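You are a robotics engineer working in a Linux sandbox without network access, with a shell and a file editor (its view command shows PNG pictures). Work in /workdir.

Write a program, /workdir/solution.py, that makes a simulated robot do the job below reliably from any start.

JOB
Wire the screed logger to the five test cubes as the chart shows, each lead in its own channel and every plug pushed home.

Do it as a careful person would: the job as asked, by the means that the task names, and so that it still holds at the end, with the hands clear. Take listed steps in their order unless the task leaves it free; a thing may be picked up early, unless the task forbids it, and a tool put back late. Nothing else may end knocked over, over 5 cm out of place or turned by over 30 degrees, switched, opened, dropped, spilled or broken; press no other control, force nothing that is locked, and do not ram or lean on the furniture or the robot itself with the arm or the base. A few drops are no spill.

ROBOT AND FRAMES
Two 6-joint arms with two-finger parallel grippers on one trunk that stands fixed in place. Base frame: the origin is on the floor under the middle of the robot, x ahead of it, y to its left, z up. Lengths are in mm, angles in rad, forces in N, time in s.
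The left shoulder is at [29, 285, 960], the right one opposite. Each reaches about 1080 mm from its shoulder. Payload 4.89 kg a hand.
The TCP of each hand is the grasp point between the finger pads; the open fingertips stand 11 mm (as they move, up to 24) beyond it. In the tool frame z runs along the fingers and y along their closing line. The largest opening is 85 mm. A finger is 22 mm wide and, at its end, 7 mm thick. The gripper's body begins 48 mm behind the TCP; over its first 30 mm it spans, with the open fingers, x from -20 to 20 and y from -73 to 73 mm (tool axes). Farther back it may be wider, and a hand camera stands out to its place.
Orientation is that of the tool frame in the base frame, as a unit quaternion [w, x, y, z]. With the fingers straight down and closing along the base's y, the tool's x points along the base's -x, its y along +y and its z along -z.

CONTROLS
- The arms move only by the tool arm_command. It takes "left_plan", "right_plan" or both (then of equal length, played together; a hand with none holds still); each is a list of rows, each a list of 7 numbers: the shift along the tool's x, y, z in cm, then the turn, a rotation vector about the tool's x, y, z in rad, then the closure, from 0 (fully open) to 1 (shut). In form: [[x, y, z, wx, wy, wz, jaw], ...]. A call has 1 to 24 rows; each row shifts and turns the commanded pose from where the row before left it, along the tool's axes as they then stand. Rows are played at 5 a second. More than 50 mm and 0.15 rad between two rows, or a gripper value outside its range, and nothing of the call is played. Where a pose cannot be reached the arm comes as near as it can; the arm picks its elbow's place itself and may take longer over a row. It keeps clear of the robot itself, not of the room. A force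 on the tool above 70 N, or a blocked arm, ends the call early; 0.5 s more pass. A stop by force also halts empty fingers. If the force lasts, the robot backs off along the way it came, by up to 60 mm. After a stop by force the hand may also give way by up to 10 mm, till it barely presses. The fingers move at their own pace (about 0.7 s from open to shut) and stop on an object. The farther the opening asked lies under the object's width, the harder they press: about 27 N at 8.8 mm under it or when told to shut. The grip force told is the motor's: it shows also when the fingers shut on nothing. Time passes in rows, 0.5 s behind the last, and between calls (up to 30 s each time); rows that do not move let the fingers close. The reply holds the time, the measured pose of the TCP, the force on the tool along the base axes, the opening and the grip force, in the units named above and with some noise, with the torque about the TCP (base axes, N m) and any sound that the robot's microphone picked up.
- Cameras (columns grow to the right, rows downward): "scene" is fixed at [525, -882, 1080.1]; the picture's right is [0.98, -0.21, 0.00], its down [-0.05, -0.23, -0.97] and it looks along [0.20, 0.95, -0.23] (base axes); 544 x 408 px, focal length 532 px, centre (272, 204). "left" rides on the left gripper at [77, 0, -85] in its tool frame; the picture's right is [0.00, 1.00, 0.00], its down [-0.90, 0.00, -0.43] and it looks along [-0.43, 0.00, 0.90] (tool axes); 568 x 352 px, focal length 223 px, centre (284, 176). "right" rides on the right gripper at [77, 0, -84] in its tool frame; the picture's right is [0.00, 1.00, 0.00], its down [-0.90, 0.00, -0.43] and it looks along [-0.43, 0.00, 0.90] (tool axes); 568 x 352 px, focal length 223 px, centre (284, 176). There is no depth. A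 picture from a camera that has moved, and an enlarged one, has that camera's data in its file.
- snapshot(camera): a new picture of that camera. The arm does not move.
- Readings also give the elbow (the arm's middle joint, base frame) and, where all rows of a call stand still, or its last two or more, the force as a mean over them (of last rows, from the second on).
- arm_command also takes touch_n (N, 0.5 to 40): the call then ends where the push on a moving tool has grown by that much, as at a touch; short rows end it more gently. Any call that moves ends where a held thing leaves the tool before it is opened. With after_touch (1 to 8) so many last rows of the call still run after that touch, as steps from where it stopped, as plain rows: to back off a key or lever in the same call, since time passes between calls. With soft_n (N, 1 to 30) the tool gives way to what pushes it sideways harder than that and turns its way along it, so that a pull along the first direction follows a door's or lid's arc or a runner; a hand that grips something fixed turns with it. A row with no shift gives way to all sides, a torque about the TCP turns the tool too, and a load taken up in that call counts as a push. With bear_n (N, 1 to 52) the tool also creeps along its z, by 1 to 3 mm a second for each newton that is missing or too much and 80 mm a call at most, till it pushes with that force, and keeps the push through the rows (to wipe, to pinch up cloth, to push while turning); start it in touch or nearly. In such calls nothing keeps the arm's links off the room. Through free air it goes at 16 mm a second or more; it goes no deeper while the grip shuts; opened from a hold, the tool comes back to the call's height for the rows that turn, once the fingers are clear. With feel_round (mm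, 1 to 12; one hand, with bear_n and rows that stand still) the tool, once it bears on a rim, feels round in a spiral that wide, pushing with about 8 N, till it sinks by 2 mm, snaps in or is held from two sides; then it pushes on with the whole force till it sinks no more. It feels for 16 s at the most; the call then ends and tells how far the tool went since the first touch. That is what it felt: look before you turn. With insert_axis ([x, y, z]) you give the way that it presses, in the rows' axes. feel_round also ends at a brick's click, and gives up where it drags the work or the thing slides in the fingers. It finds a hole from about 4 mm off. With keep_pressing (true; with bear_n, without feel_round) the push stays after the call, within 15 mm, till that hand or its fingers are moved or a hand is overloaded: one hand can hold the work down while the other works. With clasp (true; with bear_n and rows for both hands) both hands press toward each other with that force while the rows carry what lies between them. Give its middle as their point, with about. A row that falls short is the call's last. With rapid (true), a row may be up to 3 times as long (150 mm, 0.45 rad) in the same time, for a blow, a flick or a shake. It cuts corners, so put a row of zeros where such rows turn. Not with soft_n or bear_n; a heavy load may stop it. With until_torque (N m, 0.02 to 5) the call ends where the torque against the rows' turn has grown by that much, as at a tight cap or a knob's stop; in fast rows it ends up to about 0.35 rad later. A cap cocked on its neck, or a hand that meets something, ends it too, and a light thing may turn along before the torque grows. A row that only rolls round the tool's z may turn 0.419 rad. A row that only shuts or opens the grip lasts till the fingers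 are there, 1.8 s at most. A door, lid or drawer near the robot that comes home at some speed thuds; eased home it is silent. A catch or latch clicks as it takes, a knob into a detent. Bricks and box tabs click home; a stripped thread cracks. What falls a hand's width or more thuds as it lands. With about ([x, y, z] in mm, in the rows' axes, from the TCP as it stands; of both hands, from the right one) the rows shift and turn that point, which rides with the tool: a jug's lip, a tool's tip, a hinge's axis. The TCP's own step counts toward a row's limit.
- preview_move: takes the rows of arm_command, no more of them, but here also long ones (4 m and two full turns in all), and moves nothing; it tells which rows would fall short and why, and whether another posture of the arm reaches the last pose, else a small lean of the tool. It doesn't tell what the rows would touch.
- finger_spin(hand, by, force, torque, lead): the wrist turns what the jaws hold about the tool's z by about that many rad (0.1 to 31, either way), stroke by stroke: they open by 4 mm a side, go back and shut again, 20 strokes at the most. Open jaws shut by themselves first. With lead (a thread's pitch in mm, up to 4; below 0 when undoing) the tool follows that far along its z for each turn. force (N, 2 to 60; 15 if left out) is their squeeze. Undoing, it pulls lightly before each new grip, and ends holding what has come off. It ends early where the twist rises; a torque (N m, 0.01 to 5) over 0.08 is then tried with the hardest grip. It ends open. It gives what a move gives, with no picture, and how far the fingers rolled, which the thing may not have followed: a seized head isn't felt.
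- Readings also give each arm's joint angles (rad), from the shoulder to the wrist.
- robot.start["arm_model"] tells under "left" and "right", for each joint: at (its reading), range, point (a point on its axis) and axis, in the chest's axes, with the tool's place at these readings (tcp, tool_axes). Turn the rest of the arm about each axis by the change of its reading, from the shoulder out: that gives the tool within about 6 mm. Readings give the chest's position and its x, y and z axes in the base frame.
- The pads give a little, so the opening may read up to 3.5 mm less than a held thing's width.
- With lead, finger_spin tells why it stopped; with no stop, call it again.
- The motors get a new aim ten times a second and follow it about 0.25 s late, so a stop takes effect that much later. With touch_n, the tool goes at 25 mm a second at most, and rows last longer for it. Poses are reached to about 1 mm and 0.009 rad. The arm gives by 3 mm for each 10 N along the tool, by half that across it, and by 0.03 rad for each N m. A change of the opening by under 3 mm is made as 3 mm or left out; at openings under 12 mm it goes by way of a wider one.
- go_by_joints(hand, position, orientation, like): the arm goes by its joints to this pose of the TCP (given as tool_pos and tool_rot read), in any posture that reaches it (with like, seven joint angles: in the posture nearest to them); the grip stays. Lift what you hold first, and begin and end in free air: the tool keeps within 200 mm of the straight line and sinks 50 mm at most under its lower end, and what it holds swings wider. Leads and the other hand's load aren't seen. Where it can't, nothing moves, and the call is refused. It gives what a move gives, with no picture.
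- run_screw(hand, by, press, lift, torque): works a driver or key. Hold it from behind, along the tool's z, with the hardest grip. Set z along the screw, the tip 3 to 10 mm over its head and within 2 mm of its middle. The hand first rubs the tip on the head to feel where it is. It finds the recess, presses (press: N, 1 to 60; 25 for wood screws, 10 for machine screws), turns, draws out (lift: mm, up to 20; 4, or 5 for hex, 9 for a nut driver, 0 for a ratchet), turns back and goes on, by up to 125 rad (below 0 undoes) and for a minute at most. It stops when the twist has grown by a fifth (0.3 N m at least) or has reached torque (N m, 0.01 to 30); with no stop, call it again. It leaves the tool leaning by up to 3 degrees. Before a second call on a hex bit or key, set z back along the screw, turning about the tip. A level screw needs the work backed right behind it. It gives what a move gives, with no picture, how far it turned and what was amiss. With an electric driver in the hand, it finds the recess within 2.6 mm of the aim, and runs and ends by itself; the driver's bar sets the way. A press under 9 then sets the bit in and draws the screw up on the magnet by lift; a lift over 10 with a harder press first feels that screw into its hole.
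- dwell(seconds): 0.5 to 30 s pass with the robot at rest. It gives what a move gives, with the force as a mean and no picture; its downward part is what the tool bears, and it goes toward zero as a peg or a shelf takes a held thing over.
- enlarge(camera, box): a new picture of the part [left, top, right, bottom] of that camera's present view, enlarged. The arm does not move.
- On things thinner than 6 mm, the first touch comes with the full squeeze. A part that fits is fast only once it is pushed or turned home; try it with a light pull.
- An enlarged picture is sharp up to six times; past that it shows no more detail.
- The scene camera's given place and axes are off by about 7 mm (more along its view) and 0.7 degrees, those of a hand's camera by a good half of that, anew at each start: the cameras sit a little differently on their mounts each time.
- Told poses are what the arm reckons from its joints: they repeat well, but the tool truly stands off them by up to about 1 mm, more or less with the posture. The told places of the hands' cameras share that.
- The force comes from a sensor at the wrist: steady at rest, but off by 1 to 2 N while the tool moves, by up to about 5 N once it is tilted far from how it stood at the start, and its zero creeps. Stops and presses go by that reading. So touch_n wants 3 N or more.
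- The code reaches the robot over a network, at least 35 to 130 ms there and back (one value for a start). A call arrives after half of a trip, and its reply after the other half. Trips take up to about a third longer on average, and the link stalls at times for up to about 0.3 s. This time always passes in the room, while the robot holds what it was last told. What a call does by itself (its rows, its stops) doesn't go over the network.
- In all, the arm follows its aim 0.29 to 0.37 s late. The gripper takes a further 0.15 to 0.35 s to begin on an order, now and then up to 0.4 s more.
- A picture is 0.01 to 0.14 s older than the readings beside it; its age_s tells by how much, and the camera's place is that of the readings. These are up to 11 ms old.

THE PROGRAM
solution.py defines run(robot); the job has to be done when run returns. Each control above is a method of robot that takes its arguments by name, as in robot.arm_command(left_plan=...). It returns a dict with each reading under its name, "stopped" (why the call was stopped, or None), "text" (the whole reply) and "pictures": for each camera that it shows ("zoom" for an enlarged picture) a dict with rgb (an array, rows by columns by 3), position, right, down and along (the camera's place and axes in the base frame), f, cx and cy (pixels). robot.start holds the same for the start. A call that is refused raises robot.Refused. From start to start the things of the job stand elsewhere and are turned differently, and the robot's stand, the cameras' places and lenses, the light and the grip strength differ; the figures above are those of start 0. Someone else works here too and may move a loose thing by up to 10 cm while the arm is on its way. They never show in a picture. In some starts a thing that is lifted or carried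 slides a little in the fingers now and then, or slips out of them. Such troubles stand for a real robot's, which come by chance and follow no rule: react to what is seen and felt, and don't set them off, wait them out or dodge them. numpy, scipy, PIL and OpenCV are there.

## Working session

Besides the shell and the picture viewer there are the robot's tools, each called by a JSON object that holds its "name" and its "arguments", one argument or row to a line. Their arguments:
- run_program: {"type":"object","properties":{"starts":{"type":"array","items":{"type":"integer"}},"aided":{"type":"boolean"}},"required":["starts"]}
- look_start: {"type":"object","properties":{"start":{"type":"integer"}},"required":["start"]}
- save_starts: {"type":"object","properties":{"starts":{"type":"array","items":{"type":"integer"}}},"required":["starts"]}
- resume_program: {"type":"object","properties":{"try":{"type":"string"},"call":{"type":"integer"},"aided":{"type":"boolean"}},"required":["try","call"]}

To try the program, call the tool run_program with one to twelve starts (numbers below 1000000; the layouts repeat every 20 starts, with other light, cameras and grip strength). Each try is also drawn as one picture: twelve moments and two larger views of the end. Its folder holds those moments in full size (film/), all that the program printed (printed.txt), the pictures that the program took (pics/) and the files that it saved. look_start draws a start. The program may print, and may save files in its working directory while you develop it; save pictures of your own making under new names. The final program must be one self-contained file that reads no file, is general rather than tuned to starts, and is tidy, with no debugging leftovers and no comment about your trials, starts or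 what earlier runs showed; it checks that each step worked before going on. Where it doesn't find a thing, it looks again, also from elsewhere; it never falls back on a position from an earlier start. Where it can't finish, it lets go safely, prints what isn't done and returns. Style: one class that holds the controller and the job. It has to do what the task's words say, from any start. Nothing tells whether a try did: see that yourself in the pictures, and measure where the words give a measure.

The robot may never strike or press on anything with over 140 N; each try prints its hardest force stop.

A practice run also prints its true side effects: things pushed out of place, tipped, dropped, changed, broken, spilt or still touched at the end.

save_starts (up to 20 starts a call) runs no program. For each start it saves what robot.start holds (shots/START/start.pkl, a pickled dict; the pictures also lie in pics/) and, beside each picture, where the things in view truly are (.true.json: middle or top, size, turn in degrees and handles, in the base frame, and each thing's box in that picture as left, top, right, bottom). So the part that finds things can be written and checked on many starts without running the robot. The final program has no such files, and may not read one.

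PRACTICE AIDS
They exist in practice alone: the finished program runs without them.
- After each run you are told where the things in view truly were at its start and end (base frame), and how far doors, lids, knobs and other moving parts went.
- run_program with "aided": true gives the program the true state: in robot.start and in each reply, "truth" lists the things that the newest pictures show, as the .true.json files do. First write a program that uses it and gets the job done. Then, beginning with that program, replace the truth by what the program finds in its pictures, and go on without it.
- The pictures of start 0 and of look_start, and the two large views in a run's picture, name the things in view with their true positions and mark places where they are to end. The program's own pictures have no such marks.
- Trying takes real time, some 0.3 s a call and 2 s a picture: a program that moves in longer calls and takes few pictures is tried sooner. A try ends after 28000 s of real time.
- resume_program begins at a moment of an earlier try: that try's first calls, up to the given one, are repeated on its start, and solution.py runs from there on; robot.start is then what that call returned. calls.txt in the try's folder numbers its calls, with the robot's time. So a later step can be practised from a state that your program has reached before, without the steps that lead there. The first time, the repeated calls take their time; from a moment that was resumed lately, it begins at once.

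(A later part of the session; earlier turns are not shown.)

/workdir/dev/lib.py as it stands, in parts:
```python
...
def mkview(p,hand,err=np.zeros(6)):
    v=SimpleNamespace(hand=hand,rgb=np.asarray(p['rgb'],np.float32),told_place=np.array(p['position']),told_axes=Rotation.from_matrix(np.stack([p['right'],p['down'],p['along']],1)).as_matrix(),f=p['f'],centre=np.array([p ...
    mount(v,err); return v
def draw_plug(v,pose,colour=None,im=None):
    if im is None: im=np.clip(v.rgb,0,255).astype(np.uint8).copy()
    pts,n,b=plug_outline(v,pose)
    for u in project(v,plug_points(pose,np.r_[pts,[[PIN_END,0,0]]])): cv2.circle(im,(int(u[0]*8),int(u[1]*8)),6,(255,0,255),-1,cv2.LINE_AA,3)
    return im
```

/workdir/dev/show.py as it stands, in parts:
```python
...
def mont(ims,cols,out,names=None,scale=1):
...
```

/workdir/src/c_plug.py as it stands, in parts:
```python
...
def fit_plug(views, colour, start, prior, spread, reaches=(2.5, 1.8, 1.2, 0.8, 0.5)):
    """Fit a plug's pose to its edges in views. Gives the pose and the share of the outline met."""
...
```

```bash
cd /workdir; cat src/c_plug.py; cat dev/base.py dev/lib.py dev/show.py
```

```text
# ---------------------------------------------------------------- plugs

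def shades(view, bench):
    """Maps of a view, from 0 to 1: one for each lead's colour, "dark", and "any" for them all."""
    if view.shades is None:
        rgb = blur(balanced(view), 0.7)
        maps = {colour: tint(rgb, colour) for colour in COLOURS[:4]}
        size = int(np.clip(24 * view.f / max(view.place[2] - bench, 80), 9, 301)) | 1
        low, high = rgb.min(axis=-1), rgb.max(axis=-1)
        shrink = max(1, size // 15)
        ground = cv2.medianBlur(np.clip(low[::shrink, ::shrink], 0, 255).astype(np.uint8), 2 * size // shrink | 1)
        ground = cv2.resize(ground.astype(np.float32), low.shape[::-1]) + 5
        maps["white"] = np.clip((low / ground - 1.03) / 0.17, 0, 1) * np.clip((low / (high + 1) - 0.65) / 0.1, 0, 1)
        maps["dark"] = np.clip((0.8 - high / ground) / 0.25, 0, 1)
        maps["any"] = np.max([maps[colour] for colour in COLOURS] + [np.clip((0.5 - high / ground) / 0.1, 0, 1)], axis=0)
        view.shades = maps
    return view.shades


def plug_likeness(view, maps, colour, places, axes):
    """How much a view looks like a plug at each of many poses, up to about 1."""
    def mean(shade, along, across):
        points = places[:, None] + lattice(along, across, [0.0]) @ np.swapaxes(axes, 1, 2)
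        return pick(maps[shade], project(view, points)).mean(axis=1)

    barrel = mean(colour, [-10, -5, 0, 5, 10, 13], [-4, 0, 4])
    flanks = mean(colour, [-12, -4, 4, 12], [-10, 10]) + mean(colour, [23], [-4.5, 4.5]) / 2
    boot = mean("dark", [-21, -18], [-1.2, 1.2]) - mean(colour, [-21, -18], [0])
    return 0.6 * barrel - 0.5 * flanks + 0.3 * boot + 0.1 * mean(colour, [-29, -32], [0])


def find_plugs(view, bench, colour, wanted):
    """Plugs of a colour on the bench, as (score, place, yaw), where wanted(place) holds."""
    maps, height = shades(view, bench), bench + PLUG_RADIUS
    scale = view.f / (view.place[2] - height)
    found = []
    for pixel in local_maxima(blur(maps[colour], 3.5 * scale), int(12 * scale) | 1, 0.42)[:30]:
        place = at_height(view, pixel, height)
        if not wanted(place) or any(np.linalg.norm(place - other) < 14 for _, other, _ in found):
            continue
        yaw = 0.0
        for shifts, turns in ((span(-10, 10, 2.5), span(-180, 168, 12)), (span(-2, 2, 1), span(-12, 12, 3))):
            tries = lattice(shifts, shifts, [0.0], np.radians(turns)) + [*place, yaw]
            scores = plug_likeness(view, maps, colour, tries[:, :3], frame(tries[:, 3]))
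            place, yaw = tries[scores.argmax(), :3], wrap(tries[scores.argmax(), 3])
        if scores.max() > 0.5:
            found.append((float(scores.max()), place, yaw))
    return sorted(found, key=lambda plug: -plug[0])


def plug_outline(view, pose):
    """Points on the visible outlines of the barrel and the boot, in the plug's own axes, with
    their outward normals in the picture and a flag for those of the boot."""
    axes, angles = frame(*pose[3:5]), np.linspace(0, 2 * np.pi, 36, endpoint=False)
    parts = []
    for profile in (BARREL, BOOT):
        corners = np.concatenate([np.c_[np.full(36, along), radius * np.cos(angles), radius * np.sin(angles)]
                                  for along, radius in profile])
        pixels = project(view, pose[:3] + corners @ axes.T)
        hull = cv2.convexHull(pixels.astype(np.float32), returnPoints=False).ravel()
        edges = pixels[np.roll(hull, -1)] - pixels[hull]
        normals = unit(edges[:, ::-1] * [1, -1])
        normals *= np.sign(np.sum(normals * (pixels[hull] - pixels.mean(axis=0))))
        run = np.r_[0, np.cumsum(np.linalg.norm(edges, axis=1))]
        marks = np.arange(0, run[-1], 0.7 / pixel_size(view, pose[:3]))
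        edge = np.searchsorted(run, marks, side="right") - 1
        share = ((marks - run[edge]) / (run[edge + 1] - run[edge]))[:, None]
        points = corners[hull][edge] * (1 - share) + corners[np.roll(hull, -1)][edge] * share
        parts.append((points, normals[edge], pixels[hull], normals))
    from_behind = (view.place - pose[:3]) @ axes[:, 0] < BARREL[0][0]
    near, far = (1, 0) if from_behind else (0, 1)
    pixels = project(view, pose[:3] + parts[far][0] @ axes.T)
    outside = np.einsum("nmk,mk->nm", pixels[:, None] - parts[near][2], parts[near][3]).max(axis=1)
    shown = [np.ones(len(part[0]), bool) for part in parts]
    shown[far] = outside * pixel_size(view, pose[:3]) > 0.7
    shown[1] &= parts[1][0][:, 0] > BOOT[0][0] + 0.5
    points, normals = (np.concatenate([part[k][keep] for part, keep in zip(parts, shown)]) for k in (0, 1))
    return points, normals, np.arange(len(points)) >= shown[0].sum()


def plug_edges(view, colour, pose, reach):
    """Where the picture has the edges of a plug's outline, up to reach mm from the pose's."""
    points, normals, of_boot = plug_outline(view, pose)
    size = pixel_size(view, pose[:3])
    pixels = project(view, plug_points(pose, points))
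    keep = in_picture(view, pixels, 3)
    points, normals, of_boot, pixels = points[keep], normals[keep], of_boot[keep], pixels[keep]
    if view.smooth is None:
        view.smooth = blur(balanced(view), 0.8)
    steps = np.arange(-np.ceil(reach / size) - 2, np.ceil(reach / size) + 3)
    lines = pixels[:, None] + steps[:, None] * normals[:, None]
    rgb = np.mean([pick(view.smooth, lines + aside * normals[:, None, ::-1] * [1, -1])
                   for aside in (-1.5, 0, 1.5)], axis=0)
    inner, outer = rgb[:, :-2], rgb[:, 2:]
    level = np.maximum(inner, outer).max(axis=(1, 2))[:, None] + 30
    if colour == "white":
        fall = np.abs(inner - outer).max(axis=-1) * np.where(inner.min(axis=-1) > outer.min(axis=-1), 1, 0.4)
    else:
        hue = {"red": (1, -0.5, -0.5), "yellow": (0.5, 0.5, -1), "blue": (-0.7, -0.3, 1), "green": (-0.4, 1, -0.6)}
        fall = (inner - outer) @ hue[colour]
    strength = np.where(of_boot[:, None], outer.max(axis=-1) - inner.max(axis=-1), fall) / level
    best = np.argmax(strength * np.exp(-0.5 * (steps[1:-1] * size / reach) ** 2), axis=1)
    offsets = np.array([np.clip(peak(row, k) - k, -1, 1) + steps[k + 1] for row, k in zip(strength, best)])
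    clear = strength[np.arange(len(best)), best] > 0.025
    return points, normals, pixels + offsets.reshape(-1, 1) * normals, clear


def plug_points(pose, points):
    """Base-frame places of a plug's own points. A pose is x, y, z, yaw, pitch and a girth, which
    allows for the barrel's facets."""
    return pose[:3] + (points * [1, pose[5], pose[5]]) @ frame(*pose[3:5]).T


def fit_plug(views, colour, start, prior, spread, reaches=(2.5, 1.8, 1.2, 0.8, 0.5)):
    """Fit a plug's pose to its edges in views. Gives the pose and the share of the outline met."""
    pose, nudges = np.array(start, float), np.diag([0.01, 0.01, 0.01, 1e-3, 1e-3, 1e-3])
    for reach in reaches:
        edges = [plug_edges(view, colour, pose, reach) for view in views]
        clear = np.concatenate([edge[3] for edge in edges])
        if clear.sum() < 20:
            return pose, 0.0

        def misses(trial):
            return np.concatenate([np.sum((project(view, plug_points(trial, points)) - pixels) * normals, axis=1)
                                   * pixel_size(view, pose[:3])
                                   for view, (points, normals, pixels, _) in zip(views, edges)])

        for _ in range(3):
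            miss = misses(pose)
            slopes = np.stack([(misses(pose + nudge) - miss) / nudge.sum() for nudge in nudges], axis=1)
            weights = clear / (1 + (miss / (0.3 * reach)) ** 2) / 0.3 ** 2
            pose = pose - np.linalg.solve(slopes.T @ (slopes * weights[:, None]) + np.diag(1 / np.square(spread)),
                                          slopes.T @ (weights * miss) + (pose - prior) / np.square(spread))
    return pose, float(np.mean(clear & (np.abs(misses(pose)) < 0.25)))


import numpy as np, cv2, pickle, time
from scipy.spatial.transform import Rotation as Rot

def quat_R(q): return Rot.from_quat([q[1],q[2],q[3],q[0]]).as_matrix()
def R_quat(R):
    x,y,z,w=Rot.from_matrix(R).as_quat(); return [w,x,y,z]
def ori(yaw=0,tilt=0,flip=False):
    R=np.diag([-1.,1,-1])
    if flip: R=R@Rot.from_euler('z',np.pi).as_matrix()
    return Rot.from_euler('z',yaw,degrees=True).as_matrix()@Rot.from_euler('y',-tilt,degrees=True).as_matrix()@R

class Ctl:
    def __init__(s,robot):
        s.r=robot; s.last=robot.start; s.jaw={'left':0.,'right':0.}; s.n=0; s.log=[]
    def pose(s,h): return np.array(s.last[h+'_tool_pos'],float), quat_R(s.last[h+'_tool_rot'])
    def rows(s,h,p,R,jaw=None,step=40,p0=None,R0=None):
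        if p0 is None: p0,R0=s.pose(h)
        if jaw is not None: s.jaw[h]=jaw
        p=np.array(p,float)
        rv=Rot.from_matrix(R0.T@R).as_rotvec()
        n=max(1,int(np.ceil(max(np.linalg.norm(p-p0)/step,np.linalg.norm(rv)/0.13))))
        out=[]
        for i in range(n):
            Ri=R0@Rot.from_rotvec(rv*i/n).as_matrix()
            out.append([*(Ri.T@(p-p0)/n/10),*(rv/n),s.jaw[h]])
        return [[float(v) for v in r] for r in out]
    def cmd(s,h,rows,**kw):
        for i in range(0,len(rows),24):
            t=time.time()
            s.last=s.r.arm_command(**{h+'_plan':rows[i:i+24]},**kw)
            L=s.last
            print('cmd',h,len(rows),kw,'t',L['t'],'pos',L[h+'_tool_pos'],'F',L[h+'_ft_force'],'op',L[h+'_opening'],'stop',L['stopped'],list(L.get('pictures',{})),round(time.time()-t,2))
            if L['stopped']: break
        return s.last
    def move(s,h,p,R,jaw=None,step=40,**kw):
        return s.cmd(h,s.rows(h,p,R,jaw,step),**kw)
    def snap(s,c,name=None):
        r=s.r.snapshot(camera=c); p=r['pictures'][c]; s.keep(p,name,r); return p
    def zoom(s,c,box,name=None):
        r=s.r.enlarge(camera=c,box=[int(b) for b in box]); p=r['pictures']['zoom']; s.keep(p,name,r); return p
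    def keep(s,p,name,r):
        if name:
            cv2.imwrite(name+'.png',np.array(p['rgb'])[...,::-1])
            pickle.dump((p,{k:v for k,v in r.items() if k!='pictures'}),open(name+'.pkl','wb'))
def proj(p,X):
    d=np.asarray(X,float)-p['position']; z=d@p['along']
    return np.stack([p['cx']+p['f']*(d@p['right'])/z,p['cy']+p['f']*(d@p['down'])/z],-1)
def ray(p,uv):
    uv=np.asarray(uv,float)
    d=p['along']+((uv[...,0:1]-p['cx'])*p['right']+(uv[...,1:2]-p['cy'])*p['down'])/p['f']
    return d/np.linalg.norm(d,axis=-1,keepdims=True)
def look_R(cam_pos,target,up=(0,0,1),inverted=True):
    """tool pose that puts the hand camera at cam_pos looking at target"""
    a=np.array(target,float)-cam_pos; a/=np.linalg.norm(a)
    d=np.array(up,float); d=d-a*(d@a); d/=np.linalg.norm(d)
    if not inverted: d=-d
    r=np.cross(d,a)
    C=np.array([[0,1,0],[-.9025,0,-.4308],[-.4308,0,.9025]]).T
    R=np.stack([r,d,a],1)@C.T
    R=Rot.from_matrix(R).as_matrix()
    return np.array(cam_pos)-R@[77,0,-85],R
def zoom_at(c,cam,X,k=6,name=None):
    p=c.snap(cam); u,v=proj(p,X); w,h=p['rgb'].shape[1]/k/2,p['rgb'].shape[0]/k/2
    return c.zoom(cam,[max(0,u-w),max(0,v-h),u+w,v+h],name)
def plugs(c,col): return [t for t in c.last['truth'] if t['name']==col+' plug']
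import sys,pickle,glob,time
sys.path.insert(0,'/workdir/dev')
from show import mont
exec(''.join(open(f).read() for f in sorted(glob.glob('/workdir/src/[abc]_*.py'))))
np.set_printoptions(precision=2,suppress=True,linewidth=200)
def mkview(p,hand,err=np.zeros(6)):
    v=SimpleNamespace(hand=hand,rgb=np.asarray(p['rgb'],np.float32),told_place=np.array(p['position']),told_axes=Rotation.from_matrix(np.stack([p['right'],p['down'],p['along']],1)).as_matrix(),f=p['f'],centre=np.array([p['cx'],p['cy']])-.5,shades=None,smooth=None)
    mount(v,err); return v
def draw_plug(v,pose,colour=None,im=None):
    if im is None: im=np.clip(v.rgb,0,255).astype(np.uint8).copy()
    pts,n,b=plug_outline(v,pose)
    for u in project(v,plug_points(pose,np.r_[pts,[[PIN_END,0,0]]])): cv2.circle(im,(int(u[0]*8),int(u[1]*8)),6,(255,0,255),-1,cv2.LINE_AA,3)
    return im
import sys,pickle,numpy as np,cv2
def mont(ims,cols,out,names=None,scale=1):
    h=max(i.shape[0] for i in ims); w=max(i.shape[1] for i in ims)
    W=np.zeros((h*((len(ims)+cols-1)//cols),w*cols,3),np.uint8)
    for k,i in enumerate(ims):
        i=np.array(i)
        if i.dtype!=np.uint8: i=np.clip(i*255,0,255).astype(np.uint8)
        if i.ndim==2: i=np.dstack([i]*3)
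        i=np.ascontiguousarray(i)
        if names: cv2.putText(i,str(names[k]),(3,14),0,0.5,(255,0,255),1)
        W[k//cols*h:k//cols*h+i.shape[0],k%cols*w:k%cols*w+i.shape[1]]=i
    if scale!=1: W=cv2.resize(W,None,fx=scale,fy=scale,interpolation=cv2.INTER_AREA)
    cv2.imwrite(out,W[...,::-1])
```

```bash
cd /workdir; cat dev/t3.py; cat solution.py; cat runs/005_start0/printed.txt | head -80
```

```text
from lib import *
for s in range(10):
    t0=time.time()
    d=pickle.load(open(f'/workdir/runs/007_start{s}/data.pkl','rb'))
    V={k:mkview(v[0],k.split('_')[0]) for k,v in d.items() if '_' in k}
    C=pair_collars(V['left_over'],V['right_over'])
    mid=np.median(C,0)
    ch=[match_socket(V[h+'_over'],mid,0,'channels',(300,15),1.0) for h in SIDE]
    m=cross_rays([(V[h+'_over'],c[0]) for h,c in zip(SIDE,ch)])
    P=np.array(list(C)+[m+[0,38*k,0] for k in (2,1,0,-1,-2)]); P0=P.copy()
    for search in (14,4):
        S=[]
        for k,v in V.items():
            if 'cal' in k or 'over' in k:
                for i,X in enumerate(P):
                    p,sc=match_socket(v,X,0,'collar' if i<5 else 'disc',search)
                    if sc>.8: S.append((v,i,project(v,p)))
        M,P,r=adjust_cameras(S,P)
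        for v in V.values(): mount(v,M[v.hand])
    print(s,len(C),[round(c[1],2) for c in ch],'rough err',np.abs(P-P0).max(0),'res',round(r,2),'z',P[:,2].mean().round(2),M['left'][:3],M['right'][:3],round(time.time()-t0,1))
    rows=[read_chart(V[h+'_chartz']) for h in SIDE]
    labs=[];yaws=[]
    for X in P[:5]:
        vs=[v for k,v in V.items() if ('lab' in k or 'cal3' in k) and in_picture(v,project(v,face_grid(X,0,np.array([-38,38.]),np.array([-40,40.])))).all()]
        v=min(vs,key=lambda v:pixel_size(v,X)); yaw=face_yaw(v,X); yaws.append(yaw); labs.append(read_label(v,X,yaw))
    print('   yaws',np.degrees(yaws),'dx',P[:5,0]-P[5:,0].mean(),[r and ([c[0] for c,_ in r], all(labs) and match_words([w for _,w in r],labs)) for r in rows])
    if s==1: print(np.array([[n[0]@l[0] for l in labs] for _,n in rows[0]]))
    bench=P[:,2].mean()-35; errs=[]; fp=[]
    for c in COLOURS:
        T=[t for t in d['truth'] if t['name']==c+' plug']
        F=[f for h in SIDE for f in find_plugs(V[h+'_top'],bench,c,lambda p:mid[0]-300<p[0]<mid[0] and -450<p[1]-m[1]<520)]
        for t in T:
            a=np.radians(t['yaw']+90); ctr=np.array(t['centre'])-2*frame(a)[:,0]
            f=[f for f in F if np.linalg.norm(f[1]-ctr)<8]
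            errs.append(f'{c[0]}{max(x[0] for x in f):.2f}/{min(np.linalg.norm(x[1]-ctr) for x in f):.0f}/{min(abs(np.degrees(wrap(x[2]-a))) for x in f):.0f}' if f else c+' MISS')
        fp+=[(c,round(f[0],2),f[1]) for f in F if all(np.linalg.norm(f[1]-t['centre'])>10 for t in T)]
    print('   ',' '.join(errs),'FP',fp,round(time.time()-t0,1))
import numpy as np, cv2, pickle, time
from scipy.spatial.transform import Rotation as Rot

def quat_R(q): return Rot.from_quat([q[1],q[2],q[3],q[0]]).as_matrix()
def R_quat(R):
    x,y,z,w=Rot.from_matrix(R).as_quat(); return [w,x,y,z]
def ori(yaw=0,tilt=0,flip=False):
    R=np.diag([-1.,1,-1])
    if flip: R=R@Rot.from_euler('z',np.pi).as_matrix()
    return Rot.from_euler('z',yaw,degrees=True).as_matrix()@Rot.from_euler('y',-tilt,degrees=True).as_matrix()@R

class Ctl:
    def __init__(s,robot):
        s.r=robot; s.last=robot.start; s.jaw={'left':0.,'right':0.}; s.n=0; s.log=[]
    def pose(s,h): return np.array(s.last[h+'_tool_pos'],float), quat_R(s.last[h+'_tool_rot'])
    def rows(s,h,p,R,jaw=None,step=40,p0=None,R0=None):
        if p0 is None: p0,R0=s.pose(h)
        if jaw is not None: s.jaw[h]=jaw
        p=np.array(p,float)
        rv=Rot.from_matrix(R0.T@R).as_rotvec()
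        n=max(1,int(np.ceil(max(np.linalg.norm(p-p0)/step,np.linalg.norm(rv)/0.13))))
        out=[]
        for i in range(n):
            Ri=R0@Rot.from_rotvec(rv*i/n).as_matrix()
            out.append([*(Ri.T@(p-p0)/n/10),*(rv/n),s.jaw[h]])
        return [[float(v) for v in r] for r in out]
    def cmd(s,h,rows,**kw):
        for i in range(0,len(rows),24):
            t=time.time()
            s.last=s.r.arm_command(**{h+'_plan':rows[i:i+24]},**kw)
            L=s.last
            if L['stopped']: print('cmd',h,len(rows),kw,'t',L['t'],'pos',L[h+'_tool_pos'],'F',L[h+'_ft_force'],'op',L[h+'_opening'],'stop',L['stopped'],list(L.get('pictures',{})),round(time.time()-t,2))
            if L['stopped']: break
        return s.last
    def move(s,h,p,R,jaw=None,step=40,**kw):
        return s.cmd(h,s.rows(h,p,R,jaw,step),**kw)
    def snap(s,c,name=None):
        r=s.r.snapshot(camera=c); p=r['pictures'][c]; s.keep(p,name,r); return p
    def zoom(s,c,box,name=None):
        r=s.r.enlarge(camera=c,box=[int(b) for b in box]); p=r['pictures']['zoom']; s.keep(p,name,r); return p
    def keep(s,p,name,r):
        if name:
            cv2.imwrite(name+'.png',np.array(p['rgb'])[...,::-1])
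            pickle.dump((p,{k:v for k,v in r.items() if k!='pictures'}),open(name+'.pkl','wb'))
def proj(p,X):
    d=np.asarray(X,float)-p['position']; z=d@p['along']
    return np.stack([p['cx']+p['f']*(d@p['right'])/z,p['cy']+p['f']*(d@p['down'])/z],-1)
def ray(p,uv):
    uv=np.asarray(uv,float)
    d=p['along']+((uv[...,0:1]-p['cx'])*p['right']+(uv[...,1:2]-p['cy'])*p['down'])/p['f']
    return d/np.linalg.norm(d,axis=-1,keepdims=True)
def look_R(cam_pos,target,up=(0,0,1),inverted=True):
    """tool pose that puts the hand camera at cam_pos looking at target"""
    a=np.array(target,float)-cam_pos; a/=np.linalg.norm(a)
    d=np.array(up,float); d=d-a*(d@a); d/=np.linalg.norm(d)
    if not inverted: d=-d
    r=np.cross(d,a)
    C=np.array([[0,1,0],[-.9025,0,-.4308],[-.4308,0,.9025]]).T
    R=np.stack([r,d,a],1)@C.T
    R=Rot.from_matrix(R).as_matrix()
    return np.array(cam_pos)-R@[77,0,-85],R
def zoom_at(c,cam,X,k=6,name=None):
    p=c.snap(cam); u,v=proj(p,X); w,h=p['rgb'].shape[1]/k/2,p['rgb'].shape[0]/k/2
    return c.zoom(cam,[max(0,u-w),max(0,v-h),u+w,v+h],name)
def plugs(c,col): return [t for t in c.last['truth'] if t['name']==col+' plug']
def run(robot):
    c=Ctl(robot)
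    data={}
    def keep(name,h,p): data[name]=(p,c.pose(h),c.last.get('truth'))
    def still(h,n=2): c.cmd(h,[[0,0,0,0,0,0,c.jaw[h]]]*n)
    y0=-90
    h,s='right',-1
    c.move('left',[560,420,1020],ori(0,10))
    c.move(h,[620,s*230,1020],ori(0,30))
    yc=-150
    views=[((740,0,900),(0,15,0)),((740,-60,900),(35,15,0)),((700,100,900),(-35,20,0)),((680,0,880),(0,45,0)),((740,0,950),(0,20,35)),((740,0,950),(0,20,-35)),((770,0,900),(0,0,0))]
    for i,(p,(yaw,tilt,roll)) in enumerate(views):
        R=ori(yaw*s,tilt)@Rot.from_euler('z',roll,degrees=True).as_matrix()
        c.move(h,[p[0],yc+s*p[1],p[2]],R); still(h); keep(f'{h}_cal{i}',h,c.snap(h))
    P=np.array([771,-109,747.])
    for i,off in enumerate([(0,0,135),(-70,0,120),(-5,-60,130),(-110,0,80)]):
        if i==2: p,R=look_R(P+off,P,up=(1,0,0))
        else: p,R=look_R(P+off,P,up=(1,0,.2))
        print(p); c.move(h,p,R); still(h); keep(f'plug{i}',h,zoom_at(c,h,P,3.5)); keep(f'plugz{i}',h,zoom_at(c,h,P,6))
    for op in (0,14,24,34):
        for tilt in (0,15):
            c.move(h,[770,-20,775],ori(0,tilt),jaw=1-op/85); still(h,4)
            r=c.move(h,[770,-20,755],ori(0,tilt),step=1,touch_n=3)
            print('TOUCH',op,tilt,r['right_opening'],r['right_tool_pos'],r['right_ft_force'])
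            c.move(h,[770,-20,790],ori(0,tilt))
    c.move(h,[770,-20,850],ori(0,0),jaw=1-24/85); still(h,3)
    T=c.pose(h)[0]
    p,RL=look_R(T+[0,230,-10],T,inverted=False); c.move('left',p+[0,0,0],RL); still('left')
    keep('side','left',zoom_at(c,'left',T+[0,0,30],1.5))
    keep('sidez','left',zoom_at(c,'left',T,4))
    c.move(h,T,ori(-90,0)); still(h)
    keep('front','left',zoom_at(c,'left',T+[0,0,30],1.5))
    keep('frontz','left',zoom_at(c,'left',T,4))
    data['T']=c.pose(h)
    pickle.dump(data,open('data.pkl','wb'))
[758.68629648  17.88222113 884.68902405] [[-1.25649923e-01  9.86393924e-01  1.06014734e-01]
 [ 7.53899539e-01  1.64398987e-01 -6.36088405e-01]
 [-6.44862452e-01  1.66533454e-16 -7.64298644e-01]]
every row is in reach
cmd left 12 {} t 3.2 pos [758.7, 18.4, 884.2] F [0.1, -0.3, 1.4] op 85.2 stop None [] 0.69
cmd right 11 {} t 6.1 pos [746.6, -104.6, 812.7] F [-0.8, -0.2, 0.3] op 34.0 stop None [] 0.65
cmd right 1 {} t 7.1 pos [759.4, -106.8, 779.6] F [-0.4, -0.4, 0.2] op 34.0 stop None [] 0.24
cmd right 1 {} t 8.2 pos [764.9, -107.9, 775.4] F [-0.7, -0.3, 0.1] op 34.0 stop None [] 0.24
cmd right 11 {'touch_n': 4} t 10.3 pos [764.5, -108.0, 765.8] F [-0.7, -0.3, 0.8] op 34.0 stop stopped in row 8 (right hand): the force on the tool changed by as much as was asked; the commanded pose now lies on the row's line, as far along as the tool got [] 0.45
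t: 10.3
left_tool_pos: [758.8, 18.6, 884.5]
left_tool_rot: [0.262, 0.607, 0.717, -0.221]
left_ft_force: [0.4, -0.3, 0.9]
left_torque: [0.1, 0.02, -0.04]
left_opening: 85.2
left_grip_force: 0.1
left_joint angles: [0.164, 0.749, 0.0, 1.442, 2.457, 0.916, -1.15]
left_elbow: [344.0, 365.9, 1271.0]
right_tool_pos: [764.5, -108.0, 765.8]
right_tool_rot: [0.173, 0.077, 0.982, -0.014]
right_ft_force: [-0.7, -0.3, 0.8]
right_torque: [0.05, -0.14, -0.01]
right_opening: 34.0
right_grip_force: 0.1
right_joint angles: [0.29, 0.85, 0.0, 1.513, 2.679, 1.719, 0.422]
right_elbow: [363.9, -322.1, 1241.2]
right joints allow a turn about the tool's z of: [2.618, -3.491]
chest position: [-0.0, -0.1, 960.1]
chest axes: [[1.0, 0.0, 0.0], [0.0, 1.0, 0.0], [0.0, 0.0, 1.0]]
stopped in row 8 (right hand): the force on the tool changed by as much as was asked; the commanded pose now lies on the row's line, as far along as the tool got
cmd right 1 {} t 11.2 pos [764.4, -107.9, 768.6] F [-0.9, -0.3, 0.2] op 34.0 stop None [] 0.22
cmd right 1 {} t 12.8 pos [764.2, -107.8, 768.6] F [-0.8, -0.3, 0.0] op 13.9 stop None [] 0.51
t: 12.8
left_tool_pos: [758.8, 18.6, 884.5]
left_tool_rot: [0.262, 0.607, 0.717, -0.221]
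left_ft_force: [0.3, -0.5, 0.9]
left_mean force: [0.55, -0.51, 0.97]
left_torque: [0.11, 0.03, -0.03]
left_opening: 85.2
left_grip_force: 0.1
left_joint angles: [0.164, 0.749, 0.0, 1.442, 2.457, 0.916, -1.15]
left_elbow: [344.0, 365.9, 1271.0]
right_tool_pos: [764.2, -107.8, 768.6]
right_tool_rot: [0.177, 0.078, 0.981, -0.012]
right_ft_force: [-0.8, -0.3, 0.0]
right_mean force: [-1.0, -0.19, 0.02]
right_torque: [0.06, -0.14, 0.0]
right_opening: 13.9
right_grip_force: 27.1
right_joint angles: [0.288, 0.843, 0.0, 1.52, 2.688, 1.717, 0.422]
right_elbow: [361.9, -322.9, 1243.0]
right joints allow a turn about the tool's z of: [2.618, -3.491]
chest position: [-0.0, -0.1, 960.1]
chest axes: [[1.0, 0.0, 0.0], [0.0, 1.0, 0.0], [0.0, 0.0, 1.0]]
off [ 0.89999529 -0.12147165 22.65866839]
cmd right 1 {} t 14.0 pos [764.4, -108.7, 809.1] F [-0.9, -0.5, 0.2] op 13.9 stop None [] 0.53
[{'name': 'green plug', 'centre': [781.0, -50.0, 747.0], 'size': [14.0, 14.0, 54.0], 'yaw': -99.0, 'tilt': 90, 'foot_top_z': [740.0, 754.0]}, {'name': 'green plug', 'centre': [771.0, -110.0, 787.0], 'size': [14.0, 14.0, 54.0], 'yaw': -99.0, 'tilt': 90, 'foot_top_z': [780.0, 795.0]}]
cmd right 2 {} t 15.1 pos [799.8, -127.5, 796.0] F [-0.9, -0.1, 0.0] op 13.9 stop None [] 0.75
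[{'name': 'green plug', 'centre': [781.0, -50.0, 747.0], 'size': [14.0, 14.0, 54.0], 'yaw': -93.0, 'tilt': 90, 'foot_top_z': [740.0, 754.0]}, {'name': 'green plug', 'centre': [807.0, -128.0, 774.0], 'size': [14.0, 14.0, 54.0], 'yaw': -90.0, 'tilt': 90, 'foot_top_z': [767.0, 782.0]}]
cmd right 3 {} t 16.7 pos [800.8, -127.9, 795.4] F [-1.1, -0.1, 0.1] op 13.9 stop None [] 0.62
    [0.04, -0.13, -0.03] [([782.0, -50.0, 747.0], -89.0, 90), ([807.0, -128.0, 774.0], -90.0, 90)] []
cmd right 3 {} t 18.0 pos [801.5, -127.5, 795.8] F [-0.6, 0.1, -0.1] op 13.9 stop None [] 0.73
    [0.02, -0.09, -0.04] [([782.0, -50.0, 747.0], -89.0, 90), ([808.0, -128.0, 774.0], -90.0, 90)] []
cmd right 3 {} t 19.4 pos [802.6, -127.7, 795.6] F [-0.8, -0.1, -0.2] op 13.9 stop None [] 0.59
    [0.03, -0.12, -0.01] [([782.0, -50.0, 747.0], -89.0, 90), ([809.0, -128.0, 774.0], -90.0, 90)] []
cmd right 3 {} t 20.7 pos [803.4, -127.8, 795.6] F [-1.0, 0.0, 0.1] op 13.9 stop None [] 0.59
    [0.01, -0.15, -0.02] [([782.0, -50.0, 747.0], -89.0, 90), ([810.0, -128.0, 774.0], -90.0, 90)] []
cmd right 3 {} t 22.0 pos [804.5, -127.0, 795.6] F [-1.1, -0.2, 0.3] op 13.9 stop None [] 0.59
    [0.05, -0.13, 0.01] [([782.0, -50.0, 747.0], -89.0, 90), ([811.0, -127.0, 774.0], -90.0, 90)] []
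cmd right 3 {} t 23.4 pos [805.3, -127.3, 795.8] F [-1.3, -0.4, 0.3] op 13.9 stop None [] 0.69
    [0.06, -0.15, 0.0] [([782.0, -50.0, 747.0], -89.0, 90), ([812.0, -128.0, 774.0], -90.0, 90)] []
cmd right 3 {} t 24.7 pos [806.0, -127.8, 795.7] F [-1.8, -0.6, 0.3] op 13.9 stop None [] 0.73
    [0.02, -0.18, -0.03] [([782.0, -51.0, 747.0], -89.0, 90), ([813.0, -128.0, 774.0], -90.0, 91)] []
cmd right 3 {} t 26.0 pos [806.7, -128.1, 796.0] F [-2.5, -0.9, 0.4] op 13.9 stop None [] 0.62
    [0.04, -0.15, -0.01] [([782.0, -51.0, 747.0], -89.0, 90), ([814.0, -128.0, 774.0], -90.0, 91)] []
cmd right 3 {} t 27.4 pos [807.2, -127.9, 796.0] F [-4.3, -2.3, 0.7] op 13.9 stop None [] 0.57
    [0.03, -0.12, -0.06] [([782.0, -51.0, 747.0], -88.0, 90), ([814.0, -128.0, 774.0], -90.0, 91)] []
cmd right 3 {} t 28.7 pos [808.2, -127.7, 795.9] F [-5.8, -2.4, 0.7] op 13.9 stop None [] 0.69
    [0.03, -0.11, -0.06] [([782.0, -51.0, 747.0], -88.0, 90), ([815.0, -128.0, 774.0], -90.0, 91)] []
cmd right 3 {} t 30.0 pos [808.9, -127.9, 796.0] F [-6.6, -2.6, 0.8] op 13.9 stop None [] 0.6
```

View /workdir/start0/pics/000_scene.png

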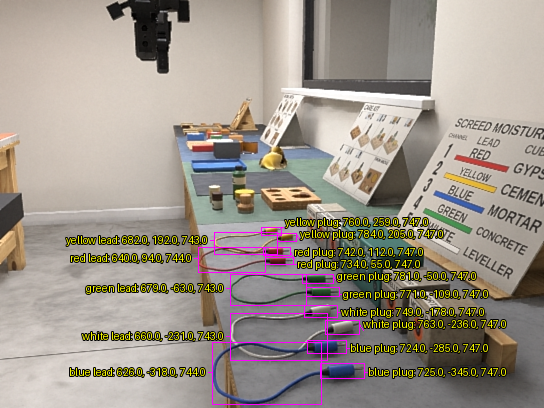

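```bash
cd /workdir/dev; cat > v1.py <<'E'
from lib import *
ims=[];names=[]
for s in (1,6,8):
    d=pickle.load(open(f'/workdir/runs/007_start{s}/data.pkl','rb'))
    for k in ('left_top','right_top'):
        ims.append(np.array(d[k][0]['rgb'])[::-1,::-1]); names.append(f'{s} {k}')
mont(ims,2,'/workdir/tmp/v.png',names)
ims=[];names=[]
for s in (2,4,6,9):
    d=pickle.load(open(f'/workdir/runs/007_start{s}/data.pkl','rb'))
    for k in ('left_chartz','right_chartz','left_lab1'):
        ims.append(np.array(d[k][0]['rgb'])[::-1,::-1]); names.append(f'{s} {k}')
mont(ims,3,'/workdir/tmp/v2.png',names,0.8)
E
python v1.py
```

```text
(no output)
```

View /workdir/tmp/v.png

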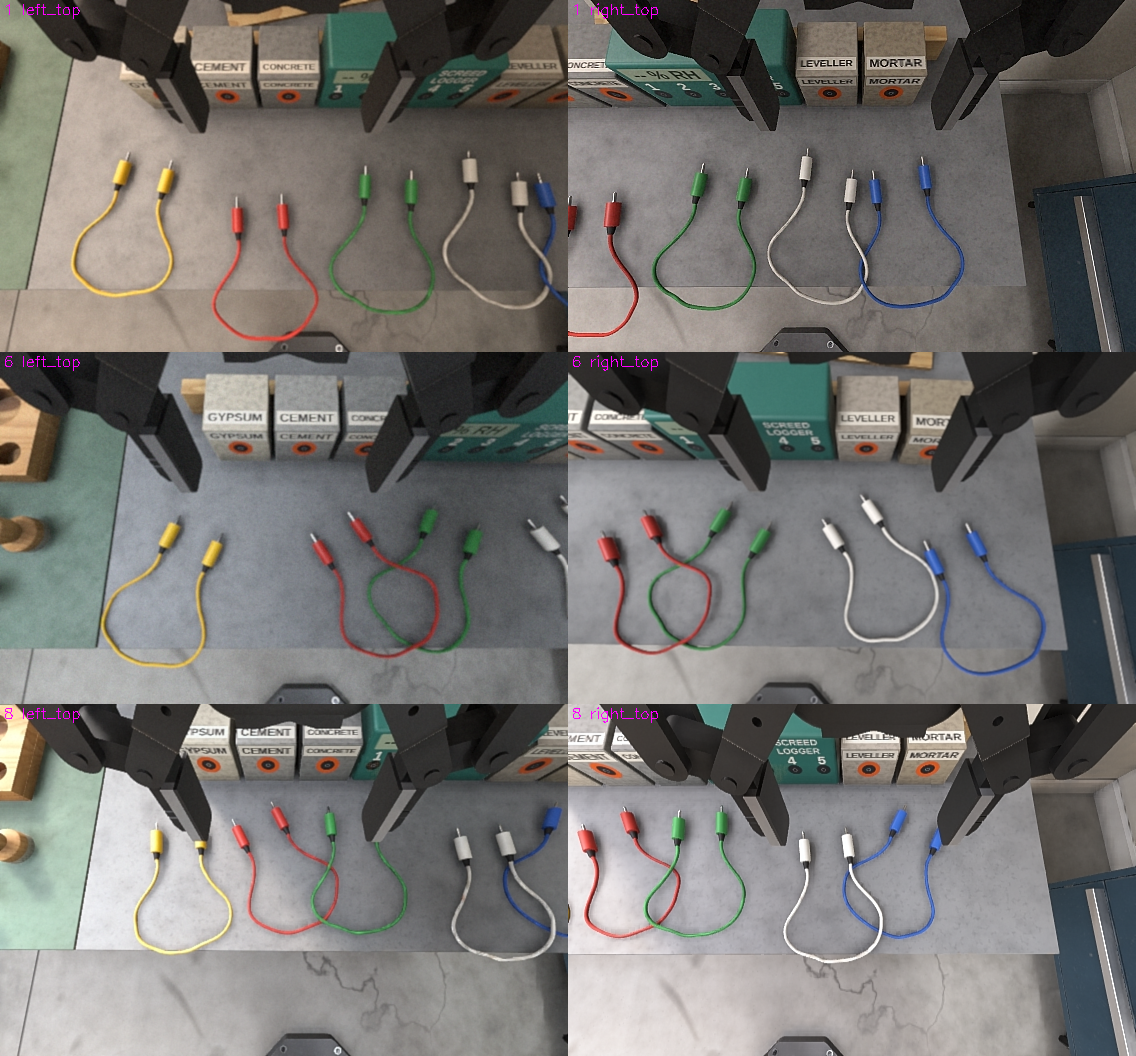

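View /workdir/tmp/v2.png

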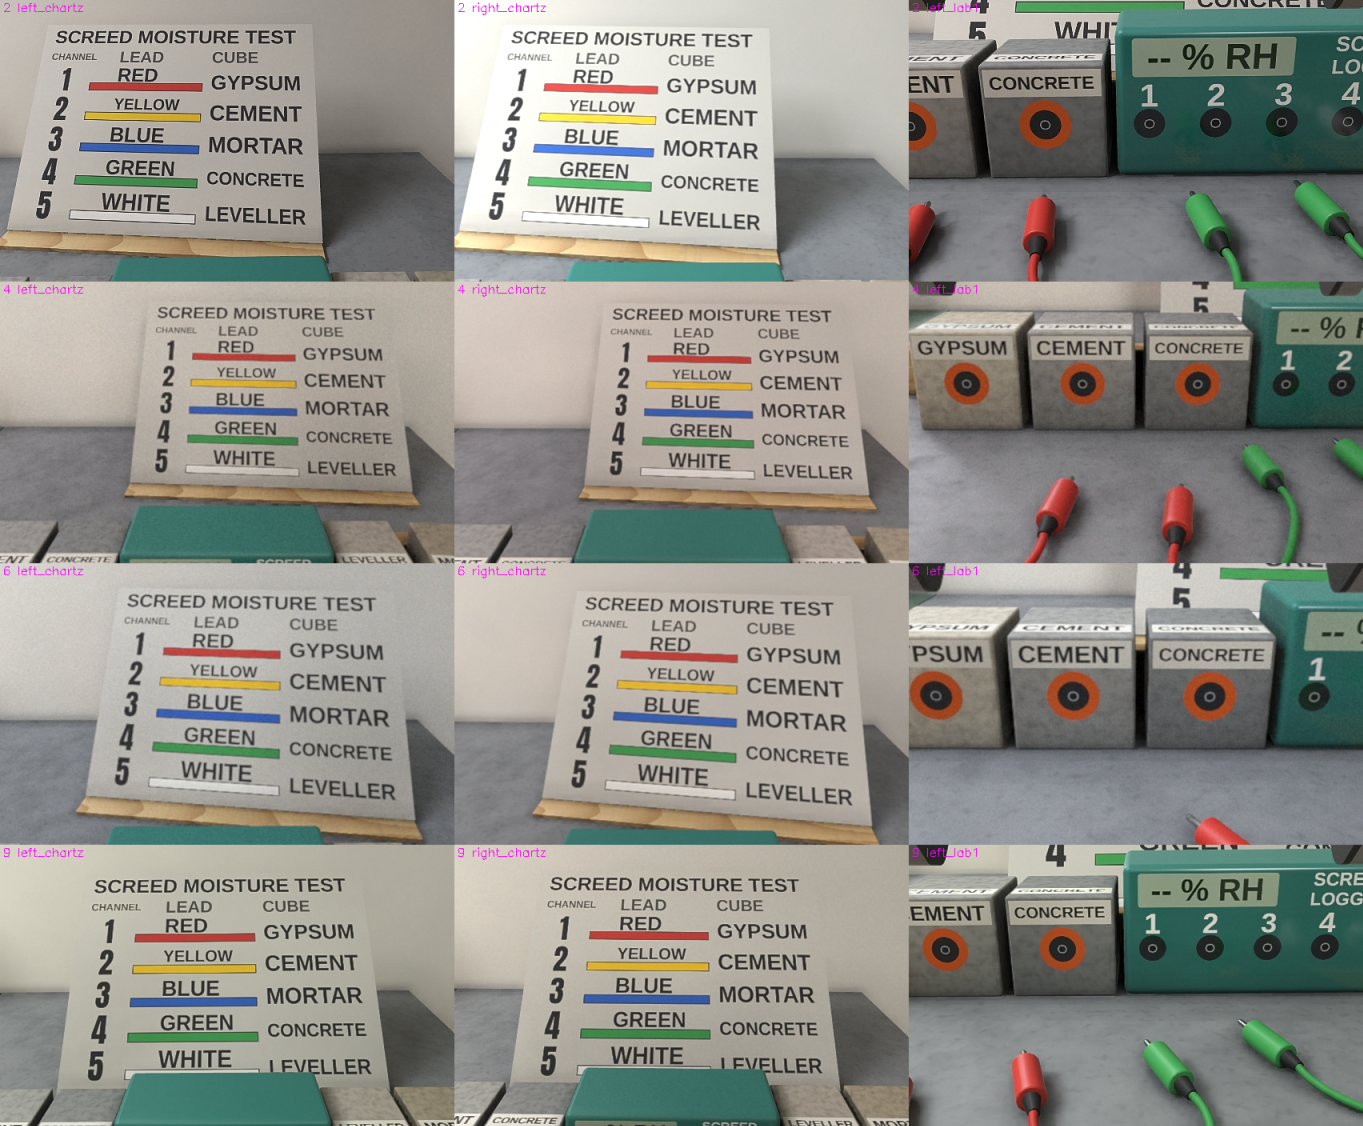

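```bash
cd /workdir/dev; cat > t4.py <<'E'
from lib import *
d=pickle.load(open('/workdir/runs/008_start0/data.pkl','rb'))
M=np.load('/workdir/tmp/M0.npy')[:6]
ims=[]
start=np.array([770,-108,747,np.radians(-6),0,1.])
for k in ('plug0','plug1','plug2','plugz0','plugz1','plugz3'):
    v=mkview(d[k][0],'right',M); t=time.time()
    p,q=fit_plug([v],'green',start,start,[20,20,1,.5,.05,.03])
    print(k,p[:3],np.degrees(p[3:5]),round(p[5],3),round(q,2),round(time.time()-t,2)); ims.append(draw_plug(v,p)[::-1,::-1])
vs=[mkview(d[k][0],'right',M) for k in ('plugz0','plugz1')]
p,q=fit_plug(vs,'green',start,start,[20,20,5,.5,.2,.03]); print(p[:3],np.degrees(p[3:5]),p[5],q)
import glob
for f in sorted(glob.glob('/workdir/runs/005_start0/r*.pkl')):
    p,r=pickle.load(open(f,'rb')); print(f,p['position'],p['f'])
    ims.append(np.array(p['rgb'])[::-1,::-1])
mont(ims,3,'/workdir/tmp/v.png',None,.85)
E
python t4.py
```

```text
plug0 [ 768.66 -109.32  748.24] [-9.25 -0.26] 1.008 1.0 0.03
plug1 [ 768.53 -109.45  748.38] [-9.36  1.09] 1.005 0.99 0.03
plug2 [ 768.93 -109.96  748.15] [-9.05 -0.22] 1.012 1.0 0.02
plugz0 [ 768.79 -109.35  747.13] [-9.19  0.94] 1.018 1.0 0.02
plugz1 [ 769.47 -109.5   747.12] [-9.11  0.51] 1.014 1.0 0.02
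plugz3 [ 768.85 -109.32  747.57] [-9.3   0.69] 1.013 0.97 0.02
[ 768.97 -109.42  747.47] [-9.34  3.63] 1.014249029154364 1.0
/workdir/runs/005_start0/r0.pkl [646.3 -89.5 865.6] 222.7
/workdir/runs/005_start0/r1.pkl [658.6 -91.9 832.6] 222.7
/workdir/runs/005_start0/r2.pkl [663.5 -93.2 820.6] 665.9
/workdir/runs/005_start0/r3.pkl [663.5 -93.2 820.6] 891.0
/workdir/runs/005_start0/r4.pkl [ 697.6 -128.9  848. ] 891.0
/workdir/runs/005_start0/r5.pkl [ 719.8 -128.   850.8] 891.0
/workdir/runs/005_start0/r6.pkl [ 702.4 -128.2  903.3] 891.0
/workdir/runs/005_start0/r7.pkl [ 702.4 -128.2  903.3] 222.7
```

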